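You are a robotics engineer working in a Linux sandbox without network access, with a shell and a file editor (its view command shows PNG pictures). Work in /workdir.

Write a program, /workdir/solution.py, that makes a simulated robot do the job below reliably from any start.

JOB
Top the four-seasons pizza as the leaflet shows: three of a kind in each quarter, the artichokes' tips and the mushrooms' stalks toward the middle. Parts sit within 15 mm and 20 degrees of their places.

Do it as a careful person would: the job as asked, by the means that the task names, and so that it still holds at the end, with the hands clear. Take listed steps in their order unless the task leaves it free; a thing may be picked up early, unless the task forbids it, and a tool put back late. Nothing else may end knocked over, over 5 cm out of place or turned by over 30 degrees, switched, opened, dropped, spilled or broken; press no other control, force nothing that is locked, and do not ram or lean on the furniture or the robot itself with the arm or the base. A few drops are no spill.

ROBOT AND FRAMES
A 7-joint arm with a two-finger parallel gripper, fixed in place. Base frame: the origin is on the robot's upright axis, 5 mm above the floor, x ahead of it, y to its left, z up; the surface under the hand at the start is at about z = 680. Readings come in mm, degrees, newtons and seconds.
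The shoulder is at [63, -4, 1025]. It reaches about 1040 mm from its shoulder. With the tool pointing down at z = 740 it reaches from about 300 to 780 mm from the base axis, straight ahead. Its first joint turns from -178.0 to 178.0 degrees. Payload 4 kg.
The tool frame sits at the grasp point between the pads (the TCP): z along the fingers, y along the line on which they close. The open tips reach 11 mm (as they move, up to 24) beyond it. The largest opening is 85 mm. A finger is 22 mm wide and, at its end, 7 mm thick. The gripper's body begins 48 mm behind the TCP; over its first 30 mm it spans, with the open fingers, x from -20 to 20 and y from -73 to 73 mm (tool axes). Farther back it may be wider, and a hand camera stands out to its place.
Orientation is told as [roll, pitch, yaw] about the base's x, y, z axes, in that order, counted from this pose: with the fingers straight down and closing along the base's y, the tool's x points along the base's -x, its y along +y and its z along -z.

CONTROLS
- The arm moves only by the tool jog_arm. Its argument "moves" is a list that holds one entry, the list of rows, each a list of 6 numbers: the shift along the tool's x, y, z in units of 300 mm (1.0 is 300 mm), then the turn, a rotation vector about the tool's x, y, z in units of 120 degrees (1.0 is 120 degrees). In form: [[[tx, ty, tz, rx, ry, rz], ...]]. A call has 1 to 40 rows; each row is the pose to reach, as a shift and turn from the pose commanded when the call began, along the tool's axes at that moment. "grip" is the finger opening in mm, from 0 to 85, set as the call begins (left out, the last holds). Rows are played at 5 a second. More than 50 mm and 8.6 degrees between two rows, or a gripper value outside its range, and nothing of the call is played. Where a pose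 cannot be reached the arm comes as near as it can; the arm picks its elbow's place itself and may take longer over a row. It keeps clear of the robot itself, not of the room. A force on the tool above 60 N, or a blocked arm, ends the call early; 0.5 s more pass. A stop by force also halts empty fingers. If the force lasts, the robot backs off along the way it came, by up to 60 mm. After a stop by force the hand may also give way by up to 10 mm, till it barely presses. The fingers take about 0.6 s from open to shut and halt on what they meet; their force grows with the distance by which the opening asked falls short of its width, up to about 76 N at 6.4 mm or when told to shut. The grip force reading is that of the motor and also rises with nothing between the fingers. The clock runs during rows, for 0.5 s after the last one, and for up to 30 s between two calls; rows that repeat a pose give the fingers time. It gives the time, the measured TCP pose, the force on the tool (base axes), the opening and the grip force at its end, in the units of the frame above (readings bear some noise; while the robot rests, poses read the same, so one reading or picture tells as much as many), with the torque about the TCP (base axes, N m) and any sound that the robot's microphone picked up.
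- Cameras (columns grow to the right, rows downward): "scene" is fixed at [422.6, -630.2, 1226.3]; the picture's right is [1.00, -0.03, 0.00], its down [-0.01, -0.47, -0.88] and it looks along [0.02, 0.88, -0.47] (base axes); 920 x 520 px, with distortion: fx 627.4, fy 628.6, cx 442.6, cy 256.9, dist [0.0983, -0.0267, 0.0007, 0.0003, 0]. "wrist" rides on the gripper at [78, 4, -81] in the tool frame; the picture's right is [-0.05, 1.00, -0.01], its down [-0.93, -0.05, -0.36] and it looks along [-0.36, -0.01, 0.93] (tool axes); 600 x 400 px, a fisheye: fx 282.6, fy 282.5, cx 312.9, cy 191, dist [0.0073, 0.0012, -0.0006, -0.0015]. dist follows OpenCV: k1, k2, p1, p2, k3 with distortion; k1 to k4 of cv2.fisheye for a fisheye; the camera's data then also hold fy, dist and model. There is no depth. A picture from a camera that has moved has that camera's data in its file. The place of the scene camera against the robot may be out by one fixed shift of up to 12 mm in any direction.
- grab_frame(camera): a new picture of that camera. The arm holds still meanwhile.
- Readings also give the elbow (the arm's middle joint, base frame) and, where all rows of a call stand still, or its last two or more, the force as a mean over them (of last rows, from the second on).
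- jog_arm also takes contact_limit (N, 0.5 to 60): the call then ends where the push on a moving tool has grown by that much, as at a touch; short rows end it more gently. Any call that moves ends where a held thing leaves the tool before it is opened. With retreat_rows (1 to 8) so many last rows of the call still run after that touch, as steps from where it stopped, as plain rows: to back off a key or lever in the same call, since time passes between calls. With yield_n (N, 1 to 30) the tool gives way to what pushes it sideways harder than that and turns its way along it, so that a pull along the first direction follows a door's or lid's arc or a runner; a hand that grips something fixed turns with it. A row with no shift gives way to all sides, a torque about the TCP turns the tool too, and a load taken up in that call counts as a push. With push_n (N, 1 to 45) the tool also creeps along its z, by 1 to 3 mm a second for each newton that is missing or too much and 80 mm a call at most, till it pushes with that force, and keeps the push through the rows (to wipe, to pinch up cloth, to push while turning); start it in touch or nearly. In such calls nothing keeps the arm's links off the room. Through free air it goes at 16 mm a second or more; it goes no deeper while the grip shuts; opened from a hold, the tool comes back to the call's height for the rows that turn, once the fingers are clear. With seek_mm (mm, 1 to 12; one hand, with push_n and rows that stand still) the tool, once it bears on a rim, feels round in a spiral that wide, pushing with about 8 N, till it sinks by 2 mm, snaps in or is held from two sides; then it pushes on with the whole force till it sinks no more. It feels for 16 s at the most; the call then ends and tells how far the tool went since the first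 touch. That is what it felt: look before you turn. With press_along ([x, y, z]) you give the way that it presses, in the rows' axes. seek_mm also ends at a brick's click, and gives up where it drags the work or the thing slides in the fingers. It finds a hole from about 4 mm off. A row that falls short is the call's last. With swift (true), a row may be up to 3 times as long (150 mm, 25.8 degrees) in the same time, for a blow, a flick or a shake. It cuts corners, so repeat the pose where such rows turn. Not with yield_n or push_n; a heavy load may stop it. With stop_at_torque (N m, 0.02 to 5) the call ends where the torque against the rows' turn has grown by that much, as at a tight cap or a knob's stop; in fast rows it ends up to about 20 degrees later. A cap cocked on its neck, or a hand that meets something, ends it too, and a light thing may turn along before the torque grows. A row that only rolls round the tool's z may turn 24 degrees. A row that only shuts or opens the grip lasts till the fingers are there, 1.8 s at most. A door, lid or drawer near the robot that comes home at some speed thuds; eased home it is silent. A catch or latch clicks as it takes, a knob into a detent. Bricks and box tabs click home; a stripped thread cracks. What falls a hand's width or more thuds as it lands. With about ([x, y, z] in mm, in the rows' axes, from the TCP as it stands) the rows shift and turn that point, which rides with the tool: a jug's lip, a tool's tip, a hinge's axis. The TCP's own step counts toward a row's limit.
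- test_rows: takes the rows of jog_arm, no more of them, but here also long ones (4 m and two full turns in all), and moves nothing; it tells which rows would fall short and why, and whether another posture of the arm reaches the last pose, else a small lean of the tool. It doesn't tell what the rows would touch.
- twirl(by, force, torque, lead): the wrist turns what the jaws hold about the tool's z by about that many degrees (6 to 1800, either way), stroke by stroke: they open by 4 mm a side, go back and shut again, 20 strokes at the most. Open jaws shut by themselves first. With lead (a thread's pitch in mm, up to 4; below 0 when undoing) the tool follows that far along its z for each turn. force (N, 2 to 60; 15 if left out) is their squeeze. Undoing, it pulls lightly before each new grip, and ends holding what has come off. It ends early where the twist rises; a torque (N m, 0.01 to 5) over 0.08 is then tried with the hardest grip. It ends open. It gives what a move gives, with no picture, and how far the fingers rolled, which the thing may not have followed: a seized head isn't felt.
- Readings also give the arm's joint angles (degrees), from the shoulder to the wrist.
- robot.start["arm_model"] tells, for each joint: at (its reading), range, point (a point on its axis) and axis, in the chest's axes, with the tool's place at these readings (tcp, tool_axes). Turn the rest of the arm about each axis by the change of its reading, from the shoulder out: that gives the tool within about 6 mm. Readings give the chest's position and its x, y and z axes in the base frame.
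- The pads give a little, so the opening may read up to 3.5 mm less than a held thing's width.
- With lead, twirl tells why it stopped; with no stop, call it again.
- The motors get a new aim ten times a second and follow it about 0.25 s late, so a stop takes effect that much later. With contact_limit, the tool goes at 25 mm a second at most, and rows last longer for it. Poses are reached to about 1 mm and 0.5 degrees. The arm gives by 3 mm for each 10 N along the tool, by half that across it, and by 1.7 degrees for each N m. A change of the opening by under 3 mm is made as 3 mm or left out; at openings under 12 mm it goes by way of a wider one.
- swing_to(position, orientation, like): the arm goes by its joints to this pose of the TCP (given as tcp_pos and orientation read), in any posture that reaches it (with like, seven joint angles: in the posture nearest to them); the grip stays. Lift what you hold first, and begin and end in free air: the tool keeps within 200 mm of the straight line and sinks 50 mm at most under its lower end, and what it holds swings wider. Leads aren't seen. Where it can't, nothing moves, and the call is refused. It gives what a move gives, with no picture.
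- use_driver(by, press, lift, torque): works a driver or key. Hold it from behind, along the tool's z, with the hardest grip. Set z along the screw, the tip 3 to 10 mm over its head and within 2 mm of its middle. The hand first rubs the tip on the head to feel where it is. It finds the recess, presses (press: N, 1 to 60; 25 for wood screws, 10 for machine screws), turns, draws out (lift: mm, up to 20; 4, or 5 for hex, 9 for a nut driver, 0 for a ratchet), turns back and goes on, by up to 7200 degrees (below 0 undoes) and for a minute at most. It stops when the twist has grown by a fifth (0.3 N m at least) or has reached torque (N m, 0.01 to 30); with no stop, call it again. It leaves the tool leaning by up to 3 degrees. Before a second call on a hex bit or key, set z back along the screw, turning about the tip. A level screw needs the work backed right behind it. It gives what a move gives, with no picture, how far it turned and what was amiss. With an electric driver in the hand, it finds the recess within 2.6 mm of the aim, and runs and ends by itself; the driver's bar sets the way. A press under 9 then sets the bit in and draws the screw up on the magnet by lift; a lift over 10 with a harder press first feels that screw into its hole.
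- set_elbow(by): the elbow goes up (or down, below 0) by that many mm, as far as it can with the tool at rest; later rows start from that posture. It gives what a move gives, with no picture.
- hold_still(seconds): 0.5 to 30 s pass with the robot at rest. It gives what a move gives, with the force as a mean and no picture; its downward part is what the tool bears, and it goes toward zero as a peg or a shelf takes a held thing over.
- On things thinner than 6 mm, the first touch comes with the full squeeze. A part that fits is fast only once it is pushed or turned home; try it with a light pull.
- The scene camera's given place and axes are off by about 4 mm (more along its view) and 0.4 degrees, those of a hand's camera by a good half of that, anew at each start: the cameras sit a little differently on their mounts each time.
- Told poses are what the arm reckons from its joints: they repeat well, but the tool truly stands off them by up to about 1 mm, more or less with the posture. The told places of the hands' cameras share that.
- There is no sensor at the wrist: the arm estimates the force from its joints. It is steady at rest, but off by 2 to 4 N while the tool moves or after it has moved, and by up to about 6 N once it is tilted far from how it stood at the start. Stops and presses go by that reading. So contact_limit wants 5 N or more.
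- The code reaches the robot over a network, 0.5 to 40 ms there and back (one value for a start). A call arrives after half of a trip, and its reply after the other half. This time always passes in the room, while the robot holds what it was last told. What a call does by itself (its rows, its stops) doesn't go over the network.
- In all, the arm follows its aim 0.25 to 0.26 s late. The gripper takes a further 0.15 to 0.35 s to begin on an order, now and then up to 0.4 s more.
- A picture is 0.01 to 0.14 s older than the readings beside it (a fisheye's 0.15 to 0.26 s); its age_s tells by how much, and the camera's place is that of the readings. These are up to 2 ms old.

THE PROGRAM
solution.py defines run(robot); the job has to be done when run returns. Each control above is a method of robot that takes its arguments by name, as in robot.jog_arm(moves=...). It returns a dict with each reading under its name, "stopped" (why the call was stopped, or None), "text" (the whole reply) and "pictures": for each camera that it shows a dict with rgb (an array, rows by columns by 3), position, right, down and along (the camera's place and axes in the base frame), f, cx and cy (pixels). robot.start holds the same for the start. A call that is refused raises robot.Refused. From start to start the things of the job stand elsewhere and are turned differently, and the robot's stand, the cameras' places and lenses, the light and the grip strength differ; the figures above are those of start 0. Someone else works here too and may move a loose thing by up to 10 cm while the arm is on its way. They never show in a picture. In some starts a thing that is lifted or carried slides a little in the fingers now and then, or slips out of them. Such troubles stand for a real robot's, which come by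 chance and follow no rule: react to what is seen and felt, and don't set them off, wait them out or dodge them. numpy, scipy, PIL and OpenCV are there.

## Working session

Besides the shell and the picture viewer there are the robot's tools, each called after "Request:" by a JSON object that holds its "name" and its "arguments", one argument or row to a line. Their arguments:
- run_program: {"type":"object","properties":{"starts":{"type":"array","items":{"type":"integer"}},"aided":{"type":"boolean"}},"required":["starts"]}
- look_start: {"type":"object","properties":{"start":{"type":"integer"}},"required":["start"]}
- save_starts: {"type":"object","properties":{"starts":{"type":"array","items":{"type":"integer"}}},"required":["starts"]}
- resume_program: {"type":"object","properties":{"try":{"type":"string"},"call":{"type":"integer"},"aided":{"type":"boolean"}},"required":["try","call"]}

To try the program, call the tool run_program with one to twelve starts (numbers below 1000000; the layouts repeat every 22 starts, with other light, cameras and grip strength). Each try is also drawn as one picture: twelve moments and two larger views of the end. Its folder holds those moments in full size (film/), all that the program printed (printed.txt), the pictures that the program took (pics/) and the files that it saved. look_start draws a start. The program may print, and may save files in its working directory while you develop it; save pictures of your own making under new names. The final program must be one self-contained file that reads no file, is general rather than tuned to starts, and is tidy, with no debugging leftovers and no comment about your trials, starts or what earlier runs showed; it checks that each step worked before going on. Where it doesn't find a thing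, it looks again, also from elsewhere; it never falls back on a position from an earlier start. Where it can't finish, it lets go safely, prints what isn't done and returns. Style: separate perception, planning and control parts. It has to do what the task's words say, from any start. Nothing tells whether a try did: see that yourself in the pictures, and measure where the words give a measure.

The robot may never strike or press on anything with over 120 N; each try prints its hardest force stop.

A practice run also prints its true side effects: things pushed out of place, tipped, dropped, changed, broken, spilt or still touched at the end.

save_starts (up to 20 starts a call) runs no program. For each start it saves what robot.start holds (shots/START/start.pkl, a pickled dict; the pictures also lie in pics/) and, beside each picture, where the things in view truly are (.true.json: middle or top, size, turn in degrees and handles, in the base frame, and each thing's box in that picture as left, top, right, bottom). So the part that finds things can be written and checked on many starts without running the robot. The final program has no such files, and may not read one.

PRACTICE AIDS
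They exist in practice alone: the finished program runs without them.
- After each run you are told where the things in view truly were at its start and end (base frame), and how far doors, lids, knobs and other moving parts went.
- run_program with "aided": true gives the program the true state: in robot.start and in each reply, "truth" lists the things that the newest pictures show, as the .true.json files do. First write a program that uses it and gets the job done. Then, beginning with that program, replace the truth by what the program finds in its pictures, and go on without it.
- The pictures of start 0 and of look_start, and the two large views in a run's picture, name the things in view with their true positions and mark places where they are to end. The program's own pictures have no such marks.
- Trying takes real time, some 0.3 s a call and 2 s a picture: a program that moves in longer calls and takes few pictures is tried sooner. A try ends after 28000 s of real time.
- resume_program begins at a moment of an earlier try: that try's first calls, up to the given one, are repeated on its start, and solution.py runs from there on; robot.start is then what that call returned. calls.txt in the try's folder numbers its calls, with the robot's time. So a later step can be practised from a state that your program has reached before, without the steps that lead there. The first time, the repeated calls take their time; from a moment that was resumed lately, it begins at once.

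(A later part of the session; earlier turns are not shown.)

```bash
cd /workdir; wc -l dev/src/*; cat dev/src/70_arm.py dev/src/80_cook.py
```

```text
  110 dev/src/00_head.py
  221 dev/src/10_models.py
  135 dev/src/20_view.py
  108 dev/src/30_pizza.py
   77 dev/src/35_relief.py
  154 dev/src/40_parts.py
   60 dev/src/45_leaflet.py
  100 dev/src/50_arm_model.py
  110 dev/src/55_space.py
  119 dev/src/60_transfer.py
   92 dev/src/70_arm.py
  372 dev/src/80_cook.py
 1658 total
# ----------------------------------------------------------------------------------------
# Control
# ----------------------------------------------------------------------------------------

ROWS_PER_CALL = 28
TOUCH_FORCE = 6.0
HOLDING_FORCE = 1.2


class Arm:
    """The robot's controls, in poses of the base frame."""

    def __init__(self, robot):
        self.robot = robot
        self.reading = robot.start
        self.commanded = self.hand
        self.asked_opening = FULLY_OPEN
        self.mount_error = np.zeros(3)

    @property
    def hand(self):
        turn = Rotation.from_euler("xyz", self.reading["orientation"], degrees=True)
        return Hand(np.array(self.reading["tcp_pos"], float), turn.as_matrix() @ POINTING_DOWN)

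    @property
    def opening(self):
        return float(self.reading["gripper_width"])

    @property
    def grip_force(self):
        return float(self.reading["grasp_force"])

    @property
    def joints(self):
        return np.array(self.reading["joint angles"], float)

    @property
    def tangled(self):
        """Whether the elbow has sunk aside or the wrist has flipped over."""
        _, _, swivel, _, roll, flex, _ = self.joints
        return abs(swivel) > 75 or abs(roll) > 110 or flex < 0

    def look(self):
        picture = self.robot.grab_frame(camera="wrist")["pictures"]["wrist"]
        return View(picture, self.hand, self.opening, self.mount_error)

    def follow(self, path, opening=None, rest=2, **limits):
        """Go through the poses and rest for some rows. False if the hand falls short."""
        poses = [self.commanded]
        for goal in path:
            last = poses[-1]
            shift, turn = goal.point - last.point, turn_between(last, goal)
            count = int(max(np.linalg.norm(shift) / 47, np.linalg.norm(turn) / 8.2)) + 1
            poses += [Hand(last.point + s * shift,
                           last.axes @ Rotation.from_rotvec(s * turn, degrees=True).as_matrix())
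                      for s in np.arange(1, count) / count] + [goal]
        poses = poses[1:] + poses[-1:] * rest
        if opening is not None:
            self.asked_opening = limits["grip"] = float(np.clip(opening, 0, FULLY_OPEN))
        now, later = poses[:ROWS_PER_CALL], poses[ROWS_PER_CALL:]
        origin = self.commanded
        rows = [np.r_[origin.axes.T @ (pose.point - origin.point) / 300,
                      turn_between(origin, pose) / 120].tolist() for pose in now]
        if not self._arrived(self.robot.jog_arm(moves=[rows], **limits), now[-1]):
            return False
        limits.pop("grip", None)
        if path and not limits and abs(self.joints[2]) > 35:
            self.raise_elbow()
        return not later or self.follow(later, rest=0, **limits)

    def raise_elbow(self):
        with contextlib.suppress(self.robot.Refused):
            self._arrived(self.robot.set_elbow(by=300), self.commanded)

    def swing(self, goal, joints):
        """Go to a pose by the joints, into the given posture. False if that isn't done."""
        angles = Rotation.from_matrix(goal.axes @ POINTING_DOWN).as_euler("xyz", degrees=True)
        try:
            reading = self.robot.swing_to(position=goal.point.tolist(), orientation=angles.tolist(),
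                                          like=joints.tolist())
        except self.robot.Refused:
            return False
        return self._arrived(reading, goal)

    def _arrived(self, reading, goal):
        self.reading = reading
        arrived = (not reading["stopped"] and np.linalg.norm(self.hand.point - goal.point) < 6
                   and np.linalg.norm(turn_between(self.hand, goal)) < 3)
        self.commanded = goal if arrived else self.hand
        return arrived


class Mishap(Exception):
    """A step didn't work out; the part has to be looked at again."""


class Unfinished(Exception):
    """The job can't go on."""


class Cook:
    """The job from start to end, and what is known about the table."""
    ATTEMPTS = 8            # For one place in one round.
    SURVEYS = 3
    NEAT = (6.0, 10.0)      # A part that sits worse than this (mm, degrees) is set again.
    FAIR = (11.0, 16.0)     # This will do in the last check, or if it can't be set better.
    PAIR = [(0, -40), (0, 40)]
    SQUARE = [(-45, -55), (-45, 55), (65, 55), (65, -55)]

    def __init__(self, robot):
        self.arm = Arm(robot)
        self.first_view = View(robot.start["pictures"]["wrist"], self.arm.hand, self.arm.opening)
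        self.reach = Reach(robot.start)
        self.space = Space(self.reach, self.first_view)
        self.side = 1 if self.arm.joints[6] > 0 else -1
        self.pizza = None
        self.places, self.parts, self.doubts = [], [], []
        self.holding = False
        self.surveys = 0

    def top_pizza(self):
        self.find_pizza()
        views = self.survey_table()
        self.remeasure_pizza(measure_pizza)
        self.read_leaflet(views)
        for tolerance in (self.NEAT, self.FAIR, self.FAIR):
            for place in self.places:
                self.fill(place, tolerance)
            self.inspect()
            if not self.empty_places():
                return

    def empty_places(self):
        return [place for place in self.places if not self.filled(place, self.FAIR)]

    def filled(self, place, tolerance):
        return any(place.holds(self.pizza, part, tolerance) for part in self.parts)

    # Moving

    def move(self, path, opening=None):
        if path is None:
            raise Mishap("there is no free way")
        if not self.arm.follow(path, opening):
            raise Mishap("a move ended early")

    def travel(self, goal, opening=None):
        if self.arm.tangled:
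            self.untangle()
        self.move(self.space.route(self.arm.commanded, goal), opening)

    def lower(self, goal):
        """Go down to a pose, slowly at the end, and stop at a touch. Gives the height left."""
        for limit in (TOUCH_FORCE, TOUCH_FORCE + 3):
            height = self.arm.commanded.point[Z] - goal.point[Z]
            rises = [height] + [rise for rise in (9, 6, 4, 2.5, 1.2, 0) if rise < height]
            if self.arm.follow([goal.shifted(rise * UP) for rise in rises], contact_limit=limit):
                return 0.0
            left = self.arm.hand.point[Z] - goal.point[Z]
            self.move([self.arm.commanded.shifted(1.5 * UP)])
            if left < HOVER - 7:
                break
        return left + 1.5

    def rise(self):
        start = self.arm.commanded
        self.move([self.reach.eased(start.shifted(rise * UP)) for rise in (3, 9, 18, HOVER + 4)])

    def let_go(self, squeeze=4.0):
        self.arm.follow([], self.arm.opening + squeeze + LET_GO, rest=4)
        self.holding = False

    def withdraw(self):
        """Put down what is held, where the hand is, and lift the hand clear."""
        if self.holding:
            hand = self.arm.commanded
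            self.lower(Hand(np.r_[hand.point[:2], self.space.relief.table + 26], hand.axes))
            self.let_go()
        if self.space.relief and self.arm.hand.point[Z] < self.pizza[Z] + 100:
            self.rise()

    def untangle(self):
        """High over the table, swing a tangled arm back into its usual posture."""
        hand = self.arm.commanded
        high = np.r_[hand.point[:2], self.pizza[Z] + SURVEY_HEIGHT]
        self.arm.follow([Hand(high, hand.axes)])
        out = self.reach.outward(high)
        for lean in (30, 55, 0):
            goal = self.reach.eased(hand_at(high, out + 180, -lean * heading(out + 90)[:2]))
            if self.arm.swing(goal, self.reach.joints(goal)[0]):
                return

    # Looking

    def look_from(self, hands):
        views = []
        for hand in hands:
            self.travel(hand)
            views.append(self.arm.look())
        return views

    def look_at(self, target, distance, offsets, toward=None):
        for stretch in (1.0, 1.25, 1.6):
            hands = self.space.viewpoints(target, distance * stretch, offsets, self.arm.hand, toward)
            if hands:
                return self.look_from(hands)
        raise Mishap("there is no room to look")

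    def swing_to(self, goal):
        """Rise to a pose's height and go there, with the elbow up."""
        hand = self.arm.commanded
        self.move([self.reach.eased(hand.shifted(UP * max(0, goal.point[Z] - hand.point[Z])))])
        if not self.arm.swing(goal, self.reach.joints(goal)[0]):
            self.move(self.reach.line(self.arm.commanded, goal))

    def find_pizza(self):
        view = self.first_view
        for direction in (0, 45, -45, None):
            pizza, rating = spot_pizza(view)
            if rating > SURE:
                out = self.reach.outward(pizza)
                hands = [self.space.looking_down(pizza[:3] + SURVEY_HEIGHT * UP + aside * self.side
                                                 * heading(out + 90), out - 90 * self.side)
                         for aside in (-15, 95)]
                self.swing_to(hands[0])
                views = [self.arm.look()] + self.look_from(hands[1:])
                error = mount_error(views)
                self.arm.mount_error += error
                for view in views:
                    view.position += view.hand.axes @ error
                self.pizza, rating = measure_pizza(views)
                if rating > SURE:
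                    return
            if direction is not None:
                camera = 520 * heading(direction) + (self.first_view.position[Z] + 100) * UP
                self.swing_to(self.space.looking_down(camera, direction - 90 * self.side))
                view = self.arm.look()
        raise Unfinished("the pizza wasn't found")

    def remeasure_pizza(self, measure):
        """Measure the pizza from close by, and give the pictures."""
        for distance in (270, 400):
            with contextlib.suppress(Mishap):
                views = self.look_at(self.pizza, distance, self.PAIR)
                pizza, rating = measure(views)
                if rating > SURE and abs(pizza[Z] - self.pizza[Z]) < 12:
                    self.pizza = pizza
                    return views
        raise Unfinished("the pizza is lost from sight")

    def survey_table(self):
        """Map the tall things on the table and find the toppings that aren't known."""
        self.surveys += 1
        rows = [self.look_from(row) for row in self.space.survey(self.pizza, self.side)]
        pairs = [pair for row in rows for pair in zip(row, row[1:])]
        self.space.relief = Relief(pairs, self.pizza, self.pizza[Z] - SAUCE_OVER_TABLE)
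        views = [view for row in rows for view in row]
        self.add_parts(views, self.pizza, 720)
        return views

    def add_parts(self, views, middle, half):
        """Take the likeliest new toppings in the pictures till three of each kind are known."""
        def short(kind):
            return sum(part.kind is kind for part in self.parts) < len(PLACES[0])

        def doubted(part):
            return sum(old.kind is part.kind and gap(old.pose, part.pose) < 12 for old in self.doubts)

        like = pose_vector(*middle[:2], self.pizza[Z] - 7, 0, self.pizza[SIZE], USUAL_TALL)
        found = find_parts(views, list(filter(short, KINDS)), like, half, self.space.relief)
        for part in sorted(found, key=lambda part: 0.15 * doubted(part) - part.score):
            if short(part.kind) and doubted(part) < 2 and all(gap(part.pose, known.pose) > 14
                                                              for known in self.parts):
                self.parts.append(part)

    def search_for(self, part):
        """Look round the spot where a part no longer is."""
        self.parts.remove(part)
        spot = np.r_[part.pose[:2], self.pizza[Z]]
        self.add_parts(self.look_at(spot, 270, self.SQUARE), spot, 190)

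    def read_leaflet(self, views):
        drawing = find_drawing(views, self.space.relief)
        if drawing is None:
            self.side = -self.side
            drawing = find_drawing(self.survey_table(), self.space.relief)
        if drawing is None:
            raise Unfinished("the leaflet wasn't found")
        front = heading(drawing[YAW] - 90)
        for distance, steepness in ((190, 1.5), (260, 1.2)):
            close = self.look_at(drawing, distance, [(0, 0), (10, 10)], unit(front + steepness * UP))
            quarters, pattern, rating = read_drawing(close, drawing)
            if rating > SURE:
                self.pizza[YAW] = drawing[YAW] + wrap(self.pizza[YAW] - drawing[YAW], 90)
                self.places = [Place(kind, spot) for kind in KINDS for spot in PLACES[quarters.index(kind)]]
                return
        raise Unfinished("the leaflet couldn't be read")

    def examine(self, part):
        """Measure a part from close by, and give the pictures."""
        views = self.look_at(part.pose, 185, self.PAIR)
        seen = measure_part(views, part)
        if seen.score < part.kind.sure or not -8 < seen.pose[Z] - self.space.relief.table < 40:
            self.doubts.append(part)
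            self.search_for(part)
            raise Mishap("it wasn't where it had been seen")
        part.pose, part.score = seen.pose, seen.score
        return views

    def confirm(self, part, shift, turn):
        """See that a part lies about where it should, between the open fingers."""
        seen = track(self.arm.look(), part, shift, turn)
        if seen.score < part.kind.sure:
            raise Mishap("it wasn't between the fingers")
        part.pose = seen.pose

    def inspect(self):
        """Measure the pizza and all that lies on it anew."""
        before = self.pizza
        views = self.remeasure_pizza(lambda views: follow_pizza(views, before))
        lost = []
        for part in [part for part in self.parts if on_pizza(part.pose, before)]:
            part.pose = carried(part.pose, *(hand_at(pose[:3], pose[YAW]) for pose in (before, self.pizza)))
            seen = max((track(view, part, 6, 15) for view in views), key=lambda found: found.score)
            if seen.score < LIKELY:
                lost.append(part)
            elif gap(seen.pose, part.pose) > 3 or part.kind is not HAM:
                part.pose = seen.pose
        for part in lost:
            with contextlib.suppress(Mishap):
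                self.examine(part)

    # Handling

    def fill(self, place, tolerance):
        blocked, settings = [], 0
        for _ in range(self.ATTEMPTS):
            if self.filled(place, tolerance if settings < 3 else self.FAIR):
                return
            try:
                part = self.choose(place)
                if part is None:
                    return
                views = self.examine(part)
                if place.holds(self.pizza, part, tolerance):
                    return
                others = [other for other in self.parts if other is not part]
                transfer = plan_transfer(self.space, part, place.pose(self.pizza, part), self.pizza,
                                         others, Clutter(views, part), blocked)
                if transfer is None:
                    part.score -= 1
                    raise Mishap("it is out of reach")
                self.take(part, transfer, blocked)
                self.set_down(part, place, transfer.extra_turn)
                settings += 1
            except Mishap as mishap:
                print(f"{place.kind.name}: {mishap}")
                self.withdraw()

    def choose(self, place):
        """The part for a place: one astray on the pizza first, else the one seen best."""
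        def spare():
            return [part for part in self.parts if part.kind is place.kind
                    and not any(other.holds(self.pizza, part, self.FAIR)
                                for other in self.places if other is not place)]

        if not spare() and self.surveys < self.SURVEYS:
            self.side = -self.side
            self.survey_table()
        return max(spare(), key=lambda part: on_pizza(part.pose, self.pizza) + part.score, default=None)

    def take(self, part, transfer, blocked):
        grasp, _ = grasp_pose(part, transfer.angle, transfer.pitch)
        self.travel(grasp.shifted(HOVER * UP), transfer.opening)
        self.confirm(part, 4.5, 0)
        grasp, _ = grasp_pose(part, transfer.angle, transfer.pitch)
        if self.lower(grasp) > np.ptp(part.kind.tip_heights):
            blocked.append(grasp)
            raise Mishap("a finger met something beside it")
        self.confirm(part, 3, 0)

        self.grip(part, transfer.opening)

    def grip(self, part, opening):
        """Close lightly on a part, a little further each time, till the fingers feel it."""
        closing = self.arm.hand.axes[:, 1]
        middle, width = span(part, closing)
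        for further in np.arange(5) * max(0.6, part.kind.squeeze / 3):
            stayed = self.arm.follow([], width - part.kind.squeeze - further, rest=4)
            if self.arm.grip_force > HOLDING_FORCE:
                self.holding = True
                part.pose[:3] += closing * ((self.arm.hand.point - middle) @ closing)
                return
            self.arm.follow([], opening, rest=4)
            if not stayed:
                break
        raise Mishap("the fingers closed on nothing")

    def carry(self, part, goal):
        """Carry a part to over a goal and see how it lies in the fingers. Gives the picture."""
        before = self.arm.hand
        over = self.reach.eased(hand_to_bring(part.pose, before, goal).shifted(HOVER * UP))
        there = False
        with contextlib.suppress(Mishap):
            self.travel(over)
            there = True
        part.pose = carried(part.pose, before, self.arm.hand)
        view = self.arm.look()
        seen = pose_in_hand(view, part)
        felt = self.arm.grip_force > HOLDING_FORCE / 2
        if not felt and (seen.score < part.kind.sure or not there):
            self.holding = False
            self.search_for(part)
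            raise Mishap("it slipped out of the fingers")
        if seen.score > part.kind.sure:
            part.pose = seen.pose
        return view if there else None

    def set_down(self, part, place, extra_turn):
        for _ in range(3):
            goal = place.pose(self.pizza, part) + pose_vector(yaw=extra_turn)
            view = self.carry(part, goal)
            if view is not None and pizza_in_place(view, self.pizza):
                break
            if view is not None:
                before = self.arm.hand
                self.parts.remove(part)
                try:
                    self.inspect()
                finally:
                    part.pose = carried(part.pose, before, self.arm.hand)
                    self.parts.append(part)
        else:
            raise Mishap("its place wasn't reached")

        before = self.arm.hand
        release = hand_to_bring(part.pose, before, goal)
        fingers = release.to_world(finger_points(self.arm.opening + part.kind.squeeze + LET_GO))
        self.lower(release.shifted(max(0.8, headroom(fingers, self.pizza)) * UP))
        part.pose = carried(part.pose, before, self.arm.hand)
        part.pose[Z] = self.pizza[Z]
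        self.let_go(part.kind.squeeze)
        self.rise()
        try:
            self.confirm(part, 9, 15)
        except Mishap:
            self.examine(part)


def run(robot):
    cook = Cook(robot)
    try:
        cook.top_pizza()
    except (Mishap, Unfinished, robot.Refused) as trouble:
        print(f"Stopped: {trouble}.")
        with contextlib.suppress(Mishap, robot.Refused):
            cook.withdraw()
    missing = [place.kind.name for place in cook.empty_places()]
    if not cook.places:
        print("Not done: no topping is on the pizza.")
    elif missing:
        print("Not done: these places are empty or off: " + ", ".join(missing) + ".")
    else:
        print("All twelve toppings are in their places.")
```

```bash
cd /workdir; cat dev/src/00_head.py dev/src/10_models.py dev/src/50_arm_model.py
```

```text
"""Top a four-seasons pizza as its leaflet shows.

The hand camera finds the pizza, reads the leaflet, maps what stands on the table and
locates the toppings. Each topping is measured from close by, gripped, checked in the
fingers, set down and checked on the pizza. Lengths are in mm, angles in degrees.
"""
import contextlib
import itertools
from dataclasses import dataclass
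from functools import cached_property

import cv2
import numpy as np
from scipy import ndimage
from scipy.spatial.distance import cdist
from scipy.spatial.transform import Rotation

# ----------------------------------------------------------------------------------------
# Geometry
# ----------------------------------------------------------------------------------------

UP = np.array([0.0, 0.0, 1.0])
POINTING_DOWN = np.diag([-1.0, 1.0, -1.0])

# A thing's pose is a vector: the middle of its foot, its turn, its width and height as
# multiples of its model's, and its lean as a level rotation vector.
X, Y, Z, YAW, SIZE, TALL, LEAN_X, LEAN_Y = range(8)


def pose_vector(x=0.0, y=0.0, z=0.0, yaw=0.0, size=0.0, tall=0.0, lean=(0.0, 0.0)):
    return np.array([x, y, z, yaw, size, tall, *lean], float)


def wrap(angle, period=360.0):
    return (angle + period / 2) % period - period / 2


def unit(vector):
    return vector / (np.linalg.norm(vector, axis=-1, keepdims=True) + 1e-9)


def heading(angle):
    return np.array([np.cos(np.radians(angle)), np.sin(np.radians(angle)), 0.0])


def bearing(vector):
    return np.degrees(np.arctan2(vector[1], vector[0]))


def gap(a, b):
    """Level distance between two points or poses."""
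    return float(np.hypot(a[0] - b[0], a[1] - b[1]))


def turned(yaw, lean=(0.0, 0.0)):
    """Rotation matrices: a turn about the vertical, then a lean."""
    yaw, lean = np.asarray(yaw, float), np.asarray(lean, float)
    lean = np.concatenate([lean, np.zeros_like(lean[..., :1])], -1)
    return (Rotation.from_rotvec(lean, degrees=True)
            * Rotation.from_rotvec(yaw[..., None] * UP, degrees=True)).as_matrix()


def yaw_and_lean(matrix):
    """The inverse of turned()."""
    axis = np.cross(UP, matrix[:, 2])
    lean = unit(axis)[:2] * np.degrees(np.arctan2(np.linalg.norm(axis), matrix[2, 2]))
    return bearing(turned(0.0, lean).T @ matrix[:, 0]), lean


def to_world(pose, points):
    """Points of a model, placed at a pose."""
    scaled = np.asarray(points, float) * pose[[SIZE, SIZE, TALL]]
    return pose[:3] + scaled @ turned(pose[YAW], pose[LEAN_X:]).T


def plane_grid(middle, half, step, across=(1.0, 0.0, 0.0), along=(0.0, 1.0, 0.0)):
    """A square of points on a plane; columns run `across` and rows `along`."""
    ticks = np.arange(-round(half / step), round(half / step) + 1) * step
    return (np.asarray(middle) + ticks[None, :, None] * np.asarray(across)
            + ticks[:, None, None] * np.asarray(along)).astype(np.float32)


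@dataclass
class Hand:
    """A pose of the tool: its grasp point and its axes as columns."""
    point: np.ndarray
    axes: np.ndarray

    def shifted(self, by):
        return Hand(self.point + by, self.axes)

    def to_world(self, points):
        return self.point + np.asarray(points, float) @ self.axes.T


def carried(pose, before, after):
    """The pose of a held thing after the hand has gone from `before` to `after`."""
    change = after.axes @ before.axes.T
    moved = pose.copy()
    moved[:3] = after.point + change @ (pose[:3] - before.point)
    moved[YAW], moved[LEAN_X:] = yaw_and_lean(change @ turned(pose[YAW], pose[LEAN_X:]))
    return moved


def hand_to_bring(pose, hand, goal):
    """The hand pose that brings a thing held at `pose` to `goal`."""
    change = turned(goal[YAW], goal[LEAN_X:]) @ turned(pose[YAW], pose[LEAN_X:]).T
    return Hand(goal[:3] + change @ (hand.point - pose[:3]), change @ hand.axes)


# ----------------------------------------------------------------------------------------
# Models of the gripper, the pizza and the toppings (for a pizza 290 mm across)
# ----------------------------------------------------------------------------------------

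FULLY_OPEN = 85.0
FINGER_HALF_WIDTH = 11.0
FINGER_THICKNESS = 7.0

SAUCE_RADIUS = 116.0
TIN_RADIUS = 157.5
STRIP_HALF_WIDTH = 3.7
STRIP_HEIGHT = 5.0
CRUST_HEIGHT = 11.0
CHEESE_THICKNESS = 0.5
SAUCE_OVER_TABLE = 12.0
USUAL_TALL = 0.95
SAUCE_GRID = plane_grid((0, 0, 0), 120, 1.0)
PLACES = np.array([np.array([(32, 32, 0), (32, 80, 0), (80, 32, 0)]) @ turned(quarter).T
                   for quarter in (0, 90, 180, 270)])

# Weights on a picture's channels (brightness, red over green, green over blue).
BRIGHT = (1.0, 0.0, 0.0)
RED = (0.0, 1.0, 0.0)
GREEN = (0.0, -1.0, 0.7)
PINK = (0.0, 1.0, -0.7)


def tip_reach(opening):
    """How far the fingertips stand beyond the grasp point; they swing on 57 mm links."""
    return 11.0 + 0.93 * (np.sqrt(57.15 ** 2 - (opening / 2 - 4.9) ** 2) - 43.0)


def finger_blocks(opening):
    """Corner points, in the tool frame, of convex blocks that cover the fingers."""
    inner, tip = opening / 2, tip_reach(opening)
    sections = [(12, inner - 0.5, inner + 9, tip + 1), (13, inner - 0.5, inner + 16, tip - 12),
                (14, inner - 0.5, inner + 18, tip - 32), (21, inner - 3, inner + 38, tip - 40),
                (21, 2, 75, -70)]
    for side in (1, -1):
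        for pair in zip(sections, sections[1:]):
            yield np.array([(x, side * y, z) for half, near, far, z in pair
                            for x in (-half, half) for y in np.linspace(near, far, 3)])


def finger_points(opening):
    """Points, in the tool frame, that fill the ends of both fingers; the tips come first."""
    return np.array([(x, side * (opening / 2 + y), tip_reach(opening) - back)
                     for back in (0, 4, 8, 13, 19, 27, 36) for side in (1, -1)
                     for x in np.linspace(-FINGER_HALF_WIDTH, FINGER_HALF_WIDTH, 7)
                     for y in np.linspace(0, FINGER_THICKNESS * (1 if back < 12 else 2), 3)])


def arc(radius_x, radius_y, start=0.0, end=360.0, x=0.0, count=40):
    angles = np.radians(np.linspace(start, end, count))
    return np.c_[x + radius_x * np.cos(angles), radius_y * np.sin(angles)]


def at_height(points, z):
    points = np.asarray(points, float)
    return np.c_[points, np.full(len(points), z)]


def on_page(points):
    """Points as seen from above, drawn on an upright page."""
    return points[..., :2] @ np.array([(1.0, 0.0, 0.0), (0.0, 0.0, 1.0)])


def mirrored(points):
    """Points with y >= 0, followed by their mirror images in reverse order."""
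    points = np.asarray(points, float)
    return np.r_[points, points[::-1] * (1, -1)]


def edge(line, z, spacing=2.0, foot=False):
    """Rows of (point, direction, foot) along an anticlockwise line at one height.

    A foot edge shows only where the wall above it faces the camera.
    """
    line = at_height(line, z)
    run = np.r_[0, np.cumsum(np.linalg.norm(np.diff(line, axis=0), axis=1))]
    stops = np.linspace(0, run[-1], max(2, round(run[-1] / spacing) + 1))
    points = np.stack([np.interp(stops, run, column) for column in line.T], 1)
    return np.c_[(points[1:] + points[:-1]) / 2, unit(np.diff(points, axis=0)),
                 np.full(len(points) - 1, float(foot))]


@dataclass
class Shape:
    """How a thing looks: its edges, and contrasts given as (channel, high, low points)."""
    edges: np.ndarray
    contrasts: list
    radii: tuple = None     # An ellipsoid's; its points then lie in the plane of its outline.

    def squashed(self, direction, share):
        """The shape pressed to a share of its width in a direction."""
        press = np.eye(3) - (1 - share) * np.outer(direction, direction)
        edges = np.c_[self.edges[:, :3] @ press, self.edges[:, 3:6] @ press, self.edges[:, 6]]
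        return Shape(edges, [(channel, high @ press, low @ press)
                             for channel, high, low in self.contrasts])


@dataclass(eq=False)
class Kind:
    """A kind of topping. Its model's x axis is to point at the middle of the pizza."""
    name: str
    shapes: list            # How it looks from close by and, where that differs, from afar.
    outline: np.ndarray
    height: float
    period: float           # The turn after which it looks the same.
    grips: list             # Closing directions from its x axis, each with a cost.
    tip_heights: tuple      # The best and the greatest height of the fingertips over its foot.
    squeeze: float          # By how much the fingers close beyond its width.
    sure: float             # The least score at which a close picture counts as showing it.

    @cached_property
    def footprint(self):
        return edge(self.outline, 0, 1.0)[:, :3]

    @cached_property
    def body(self):
        """Points that fill it."""
        return np.vstack([edge(self.outline * share, self.height * level, 3.0)[:, :3]
                          for share in (1, 0.7, 0.35) for level in (0.3, 0.65, 1)])


def artichoke():
    def layer(length, width):
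        return (outline + (22, 0)) * (length, width) - (21.3, 0)

    outline = mirrored([(22.6, 0), (22.6, 1.7), (10.5, 11.2), (-10.9, 14.2), (-20.3, 9),
                        (-22.5, 3.7)])
    edges = np.r_[edge(outline, 13), edge(outline, 0, 3.0, foot=True),
                  edge(layer(0.8, 0.73), 14.3, 6.0), edge(layer(0.52, 0.38), 16.5, 4.0)]
    leaves = edge(outline * 0.88, 13, 4.0)[:, :3]
    around = edge(outline * (1.25, 1.4), 7, 5.0)[:, :3]
    pale = at_height(np.r_[arc(7, 3.5, x=-11, count=12), arc(3, 1, x=-11, count=5)], 16.5)
    shape = Shape(edges, [(GREEN, leaves, around), (BRIGHT, pale, leaves[leaves[:, 0] > -12])])
    return Kind("artichoke", [shape], outline, 14.0, 360.0,
                [(90, 0), (50, 9), (130, 9), (0, 14)], (4.0, 7.5), 0.8, 0.52)


def mushroom():
    top = 13.2
    cap = arc(19.1, 19.6, 90, 270, x=1.2)
    outline = np.r_[cap, [(1.2, -6.2), (17.9, -6.9), (17.9, 6.9), (1.2, 6.2), (1.2, 19.6)]]
    gill = np.array([(1.5, 14.3), (-4.2, 14.3), (-4.2, 7.4), (1.5, 7.4)])
    edges = np.r_[edge(outline, top), edge(outline, 0, 3.0, foot=True),
                  edge(gill, top), edge(gill * (1, -1), top)]
    flesh = mirrored([(x, 3) for x in range(-13, 16, 4)] + [(-8, 8), (-8, 11.5), (-11, 7)])
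    gills = mirrored([(x, y) for x in (-2.6, -1.2, 0.2) for y in (9.2, 10.8, 12.4)])
    skin = arc(18.3, 18.8, 95, 265, x=1.2, count=10)
    shape = Shape(edges, [(BRIGHT, at_height(flesh, top), at_height(np.r_[gills, skin], top))])
    return Kind("mushroom", [shape], outline, top, 360.0,
                [(90, 0), (0, 1), (52, 4), (128, 4)], (4.0, 7.5), 3.7, 0.55)


def ham():
    top = 17.3

    def spiral(radius, turns):
        """A line along the rolled slice, and the heights of its wavy top."""
        along = np.linspace(turns, 0, round(32 * turns))
        circle = np.c_[-np.cos(2 * np.pi * along), np.sin(2 * np.pi * along)]
        return (radius - 4.18 * along)[:, None] * circle, top + 0.85 * np.sin(33.65 * along - 2)

    rim, groove, band = spiral(18.75, 1), spiral(15.3, 2.5), spiral(17.5, 2.9)
    tail = [(-18.75, -0.8), (-15.3, -0.8)]
    outside = np.r_[edge(*rim), edge(rim[0], 0, 3.0, foot=True)]
    edges = np.r_[outside, edge(*groove, 4.0), edge(tail, top - 1, 1.0)]
    hole = at_height(arc(0.6, 0.6, count=12) + (1.3, -0.6), top)
    close = Shape(edges, [(BRIGHT, at_height(*band), np.r_[at_height(*groove), hole])])
    body = at_height(np.r_[arc(12, 12, count=16), arc(7, 7, count=12)], top)
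    far = Shape(outside, [(PINK, body, at_height(arc(23, 23), 9)), (BRIGHT, body, hole)])
    return Kind("ham rose", [close, far], arc(16.8, 16.8, x=-0.6) + (0, 1.0), top, 360.0,
                [(angle, 0) for angle in range(0, 180, 15)], (5.5, 11.0), 2.7, 0.48)


def olive():
    shape = Shape(edge(arc(1, 1), 0, 0.14),
                  [(BRIGHT, at_height(arc(1.25, 1.25), 0), at_height(arc(0.8, 0.8), 0))],
                  (14.0, 10.0, 10.0))
    return Kind("olive", [shape], arc(14, 10), 20.0, 180.0,
                [(90, 0), (0, 10)], (4.5, 7.5), 1.3, 0.6)


def pizza_shapes():
    """The pizza in its tin, and as the leaflet draws it."""
    cross = [np.array([(12, y), (108, y)]) @ turned(angle)[:2, :2]
             for angle in (0, 90, 180, 270) for y in (0, STRIP_HALF_WIDTH, -STRIP_HALF_WIDTH)]
    sides = [edge(line, 2, 5.0) for index, line in enumerate(cross) if index % 3]
    edges = np.vstack([edge(arc(SAUCE_RADIUS, SAUCE_RADIUS, count=90), 1, 8.0), *sides])
    strips = np.vstack([edge(line, 4, 8.0)[:, :3] for line in cross[::3]])
    sauce = np.vstack([arc(radius, radius, 22.5, 337.5, count=8) for radius in range(30, 111, 16)])
    crust, tin = at_height(arc(128, 128), 9), at_height(arc(152, 152), 2)
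    real = Shape(np.r_[edges, edge(arc(TIN_RADIUS, TIN_RADIUS, count=90), 2, 12.0)],
                 [(RED, at_height(sauce, 0), np.r_[strips, crust]), (BRIGHT, crust, tin)])
    margin = np.vstack([arc(106, 106, angle + 9, angle + 81, count=12) for angle in range(0, 360, 90)])
    drawn = Shape(np.c_[on_page(edges[:, :3]), on_page(edges[:, 3:6]), edges[:, 6]],
                  [(RED, on_page(margin), on_page(np.r_[strips, crust]))])
    return real, drawn


def pads_shape():
    """The edges of the open finger pads, about the grasp point of a hand pointing down."""
    near, far, inner, seam, outer, tip, back = -10.3, 8.8, 41.8, 44.6, 49.6, -7.6, 27.2
    lines = np.array([((near, outer, back), (near, outer, tip)),
                      ((near, seam, back), (near, seam, tip)),
                      ((near, inner, tip), (near, outer, tip)),
                      ((near, seam, back), (near, outer, back)),
                      ((near, inner, tip), (far, inner, tip)),
                      ((far, inner, tip), (far, inner, back))])
    return Shape(np.array([np.r_[a + share * (b - a), unit(b - a), 0]
                           for a, b in np.r_[lines, lines * (1, -1, 1)]
                           for share in np.linspace(0.15, 0.85, 8)]), [])


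ARTICHOKE, MUSHROOM, HAM, OLIVE = KINDS = artichoke(), mushroom(), ham(), olive()
PIZZA, DRAWN_PIZZA = pizza_shapes()
PADS = pads_shape()


# ----------------------------------------------------------------------------------------
# Planning
# ----------------------------------------------------------------------------------------

ROW_MM = 42.0
ROW_DEGREES = 7.5
WRIST_TURN_LIMIT = 160.0
SURVEY_HEIGHT = 450.0       # Of the camera over the pizza.
HOVER = 28.0                # Of the hand over where it grips or lets go.
LET_GO = 6.0                # By how much the fingers open beyond a part's width.


def hand_at(point, yaw, lean=(0.0, 0.0)):
    return Hand(np.asarray(point, float), turned(yaw, lean) @ POINTING_DOWN)


def turn_between(a, b):
    """The rotation vector, in the axes of hand `a`, that turns it into `b`."""
    return Rotation.from_matrix(a.axes.T @ b.axes).as_rotvec(degrees=True)


def eased_shares(length):
    """Shares of a way that is `length` full rows long, with a slow first and last row."""
    steps = np.r_[0.4, np.ones(max(0, int(np.ceil(length - 0.8)))), 0.4]
    return np.cumsum(steps) / steps.sum()


class Reach:
    """What the arm can reach with its elbow straight up."""

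    def __init__(self, start):
        model = start["arm_model"]
        points = np.array([*model["point"], model["tcp"]]) + start["chest position"]
        self.shoulder = np.r_[points[0, :2], points[1, 2]]
        self.upper, self.fore, self.hand = np.linalg.norm(np.diff(points[1::2], axis=0), axis=1)

    def outward(self, point):
        """The bearing of a point from the shoulder."""
        return bearing(point[:2] - self.shoulder[:2])

    def wrist(self, hand):
        return hand.point - self.hand * hand.axes[:, 2]

    def joints(self, hand):
        """The seven joint angles, and the direction of the forearm."""
        line = self.wrist(hand) - self.shoulder
        span, upper, fore = np.linalg.norm(line), self.upper, self.fore
        raised, bend = np.arccos(np.clip([(upper ** 2 + span ** 2 - fore ** 2) / (2 * upper * span),
                                          (span ** 2 - upper ** 2 - fore ** 2) / (2 * upper * fore)],
                                         -1, 1))
        tilt = np.arccos(line[2] / span) - raised
        out, left = heading(bearing(line)), heading(bearing(line) + 90)
        sine, cosine = np.sin(tilt + bend), np.cos(tilt + bend)
        forearm = np.array([out * cosine - UP * sine, left, out * sine + UP * cosine])
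        local = forearm @ hand.axes
        flex = np.copysign(np.arccos(np.clip(local[2, 2], -1, 1)), local[0, 2])
        roll = -np.arctan(local[1, 2] / (local[0, 2] + 1e-9)) if abs(local[1, 2]) > 0.05 else 0.0
        twist = np.arctan2(local[1, 0] - local[0, 1], local[0, 0] + local[1, 1])
        angles = np.degrees([tilt, 0, bend, roll, flex, np.pi - twist - roll])
        return np.r_[bearing(line), wrap(angles)], forearm[2]

    def strain(self, hand):
        """0 for a pose within easy reach, whatever the last joint's angle; else more.

        The wrist stays bent one way, since it can flip over where it is straight.
        """
        _, _, _, bend, roll, flex, _ = self.joints(hand)[0]
        stretch = np.linalg.norm(self.wrist(hand) - self.shoulder) - (self.upper + self.fore - 14)
        return sum(max(0.0, over)
                   for over in (stretch, bend - 141, flex - 111, 16 - flex, abs(roll) - 66))

    def allows(self, hand, slack=0.0):
        return self.strain(hand) <= slack and abs(self.joints(hand)[0][6]) < WRIST_TURN_LIMIT + slack

    def eased(self, hand):
        """The same pose, leant toward or away from the shoulder as far as its reach needs."""
        if self.strain(hand) == 0:
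            return hand
        axis = heading(self.outward(hand.point) + 90)[:2]
        tried = []
        for angle in itertools.chain.from_iterable((-a, a) for a in range(2, 56, 2)):
            tried.append(Hand(hand.point, turned(0.0, axis * angle) @ hand.axes))
            if self.strain(tried[-1]) == 0:
                return tried[-1]
        return min(tried, key=self.strain)

    def line(self, start, goal):
        """Poses along a straight way, turning the way round that the last joint allows."""
        (yaw, lean), (end_yaw, end_lean) = (yaw_and_lean(hand.axes @ POINTING_DOWN)
                                            for hand in (start, goal))
        change = self.joints(goal)[0] - self.joints(start)[0]
        turn = change[0] + change[6] + wrap(end_yaw - yaw - change[0] - change[6])
        shift, leaning = goal.point - start.point, end_lean - lean
        length = max(np.linalg.norm(shift) / ROW_MM, np.hypot(turn, np.hypot(*leaning)) / ROW_DEGREES)
        if length < 0.01:
            return []
        return [self.eased(hand_at(start.point + s * shift, yaw + s * turn, lean + s * leaning))
                for s in eased_shares(length)[:-1]] + [goal]
```

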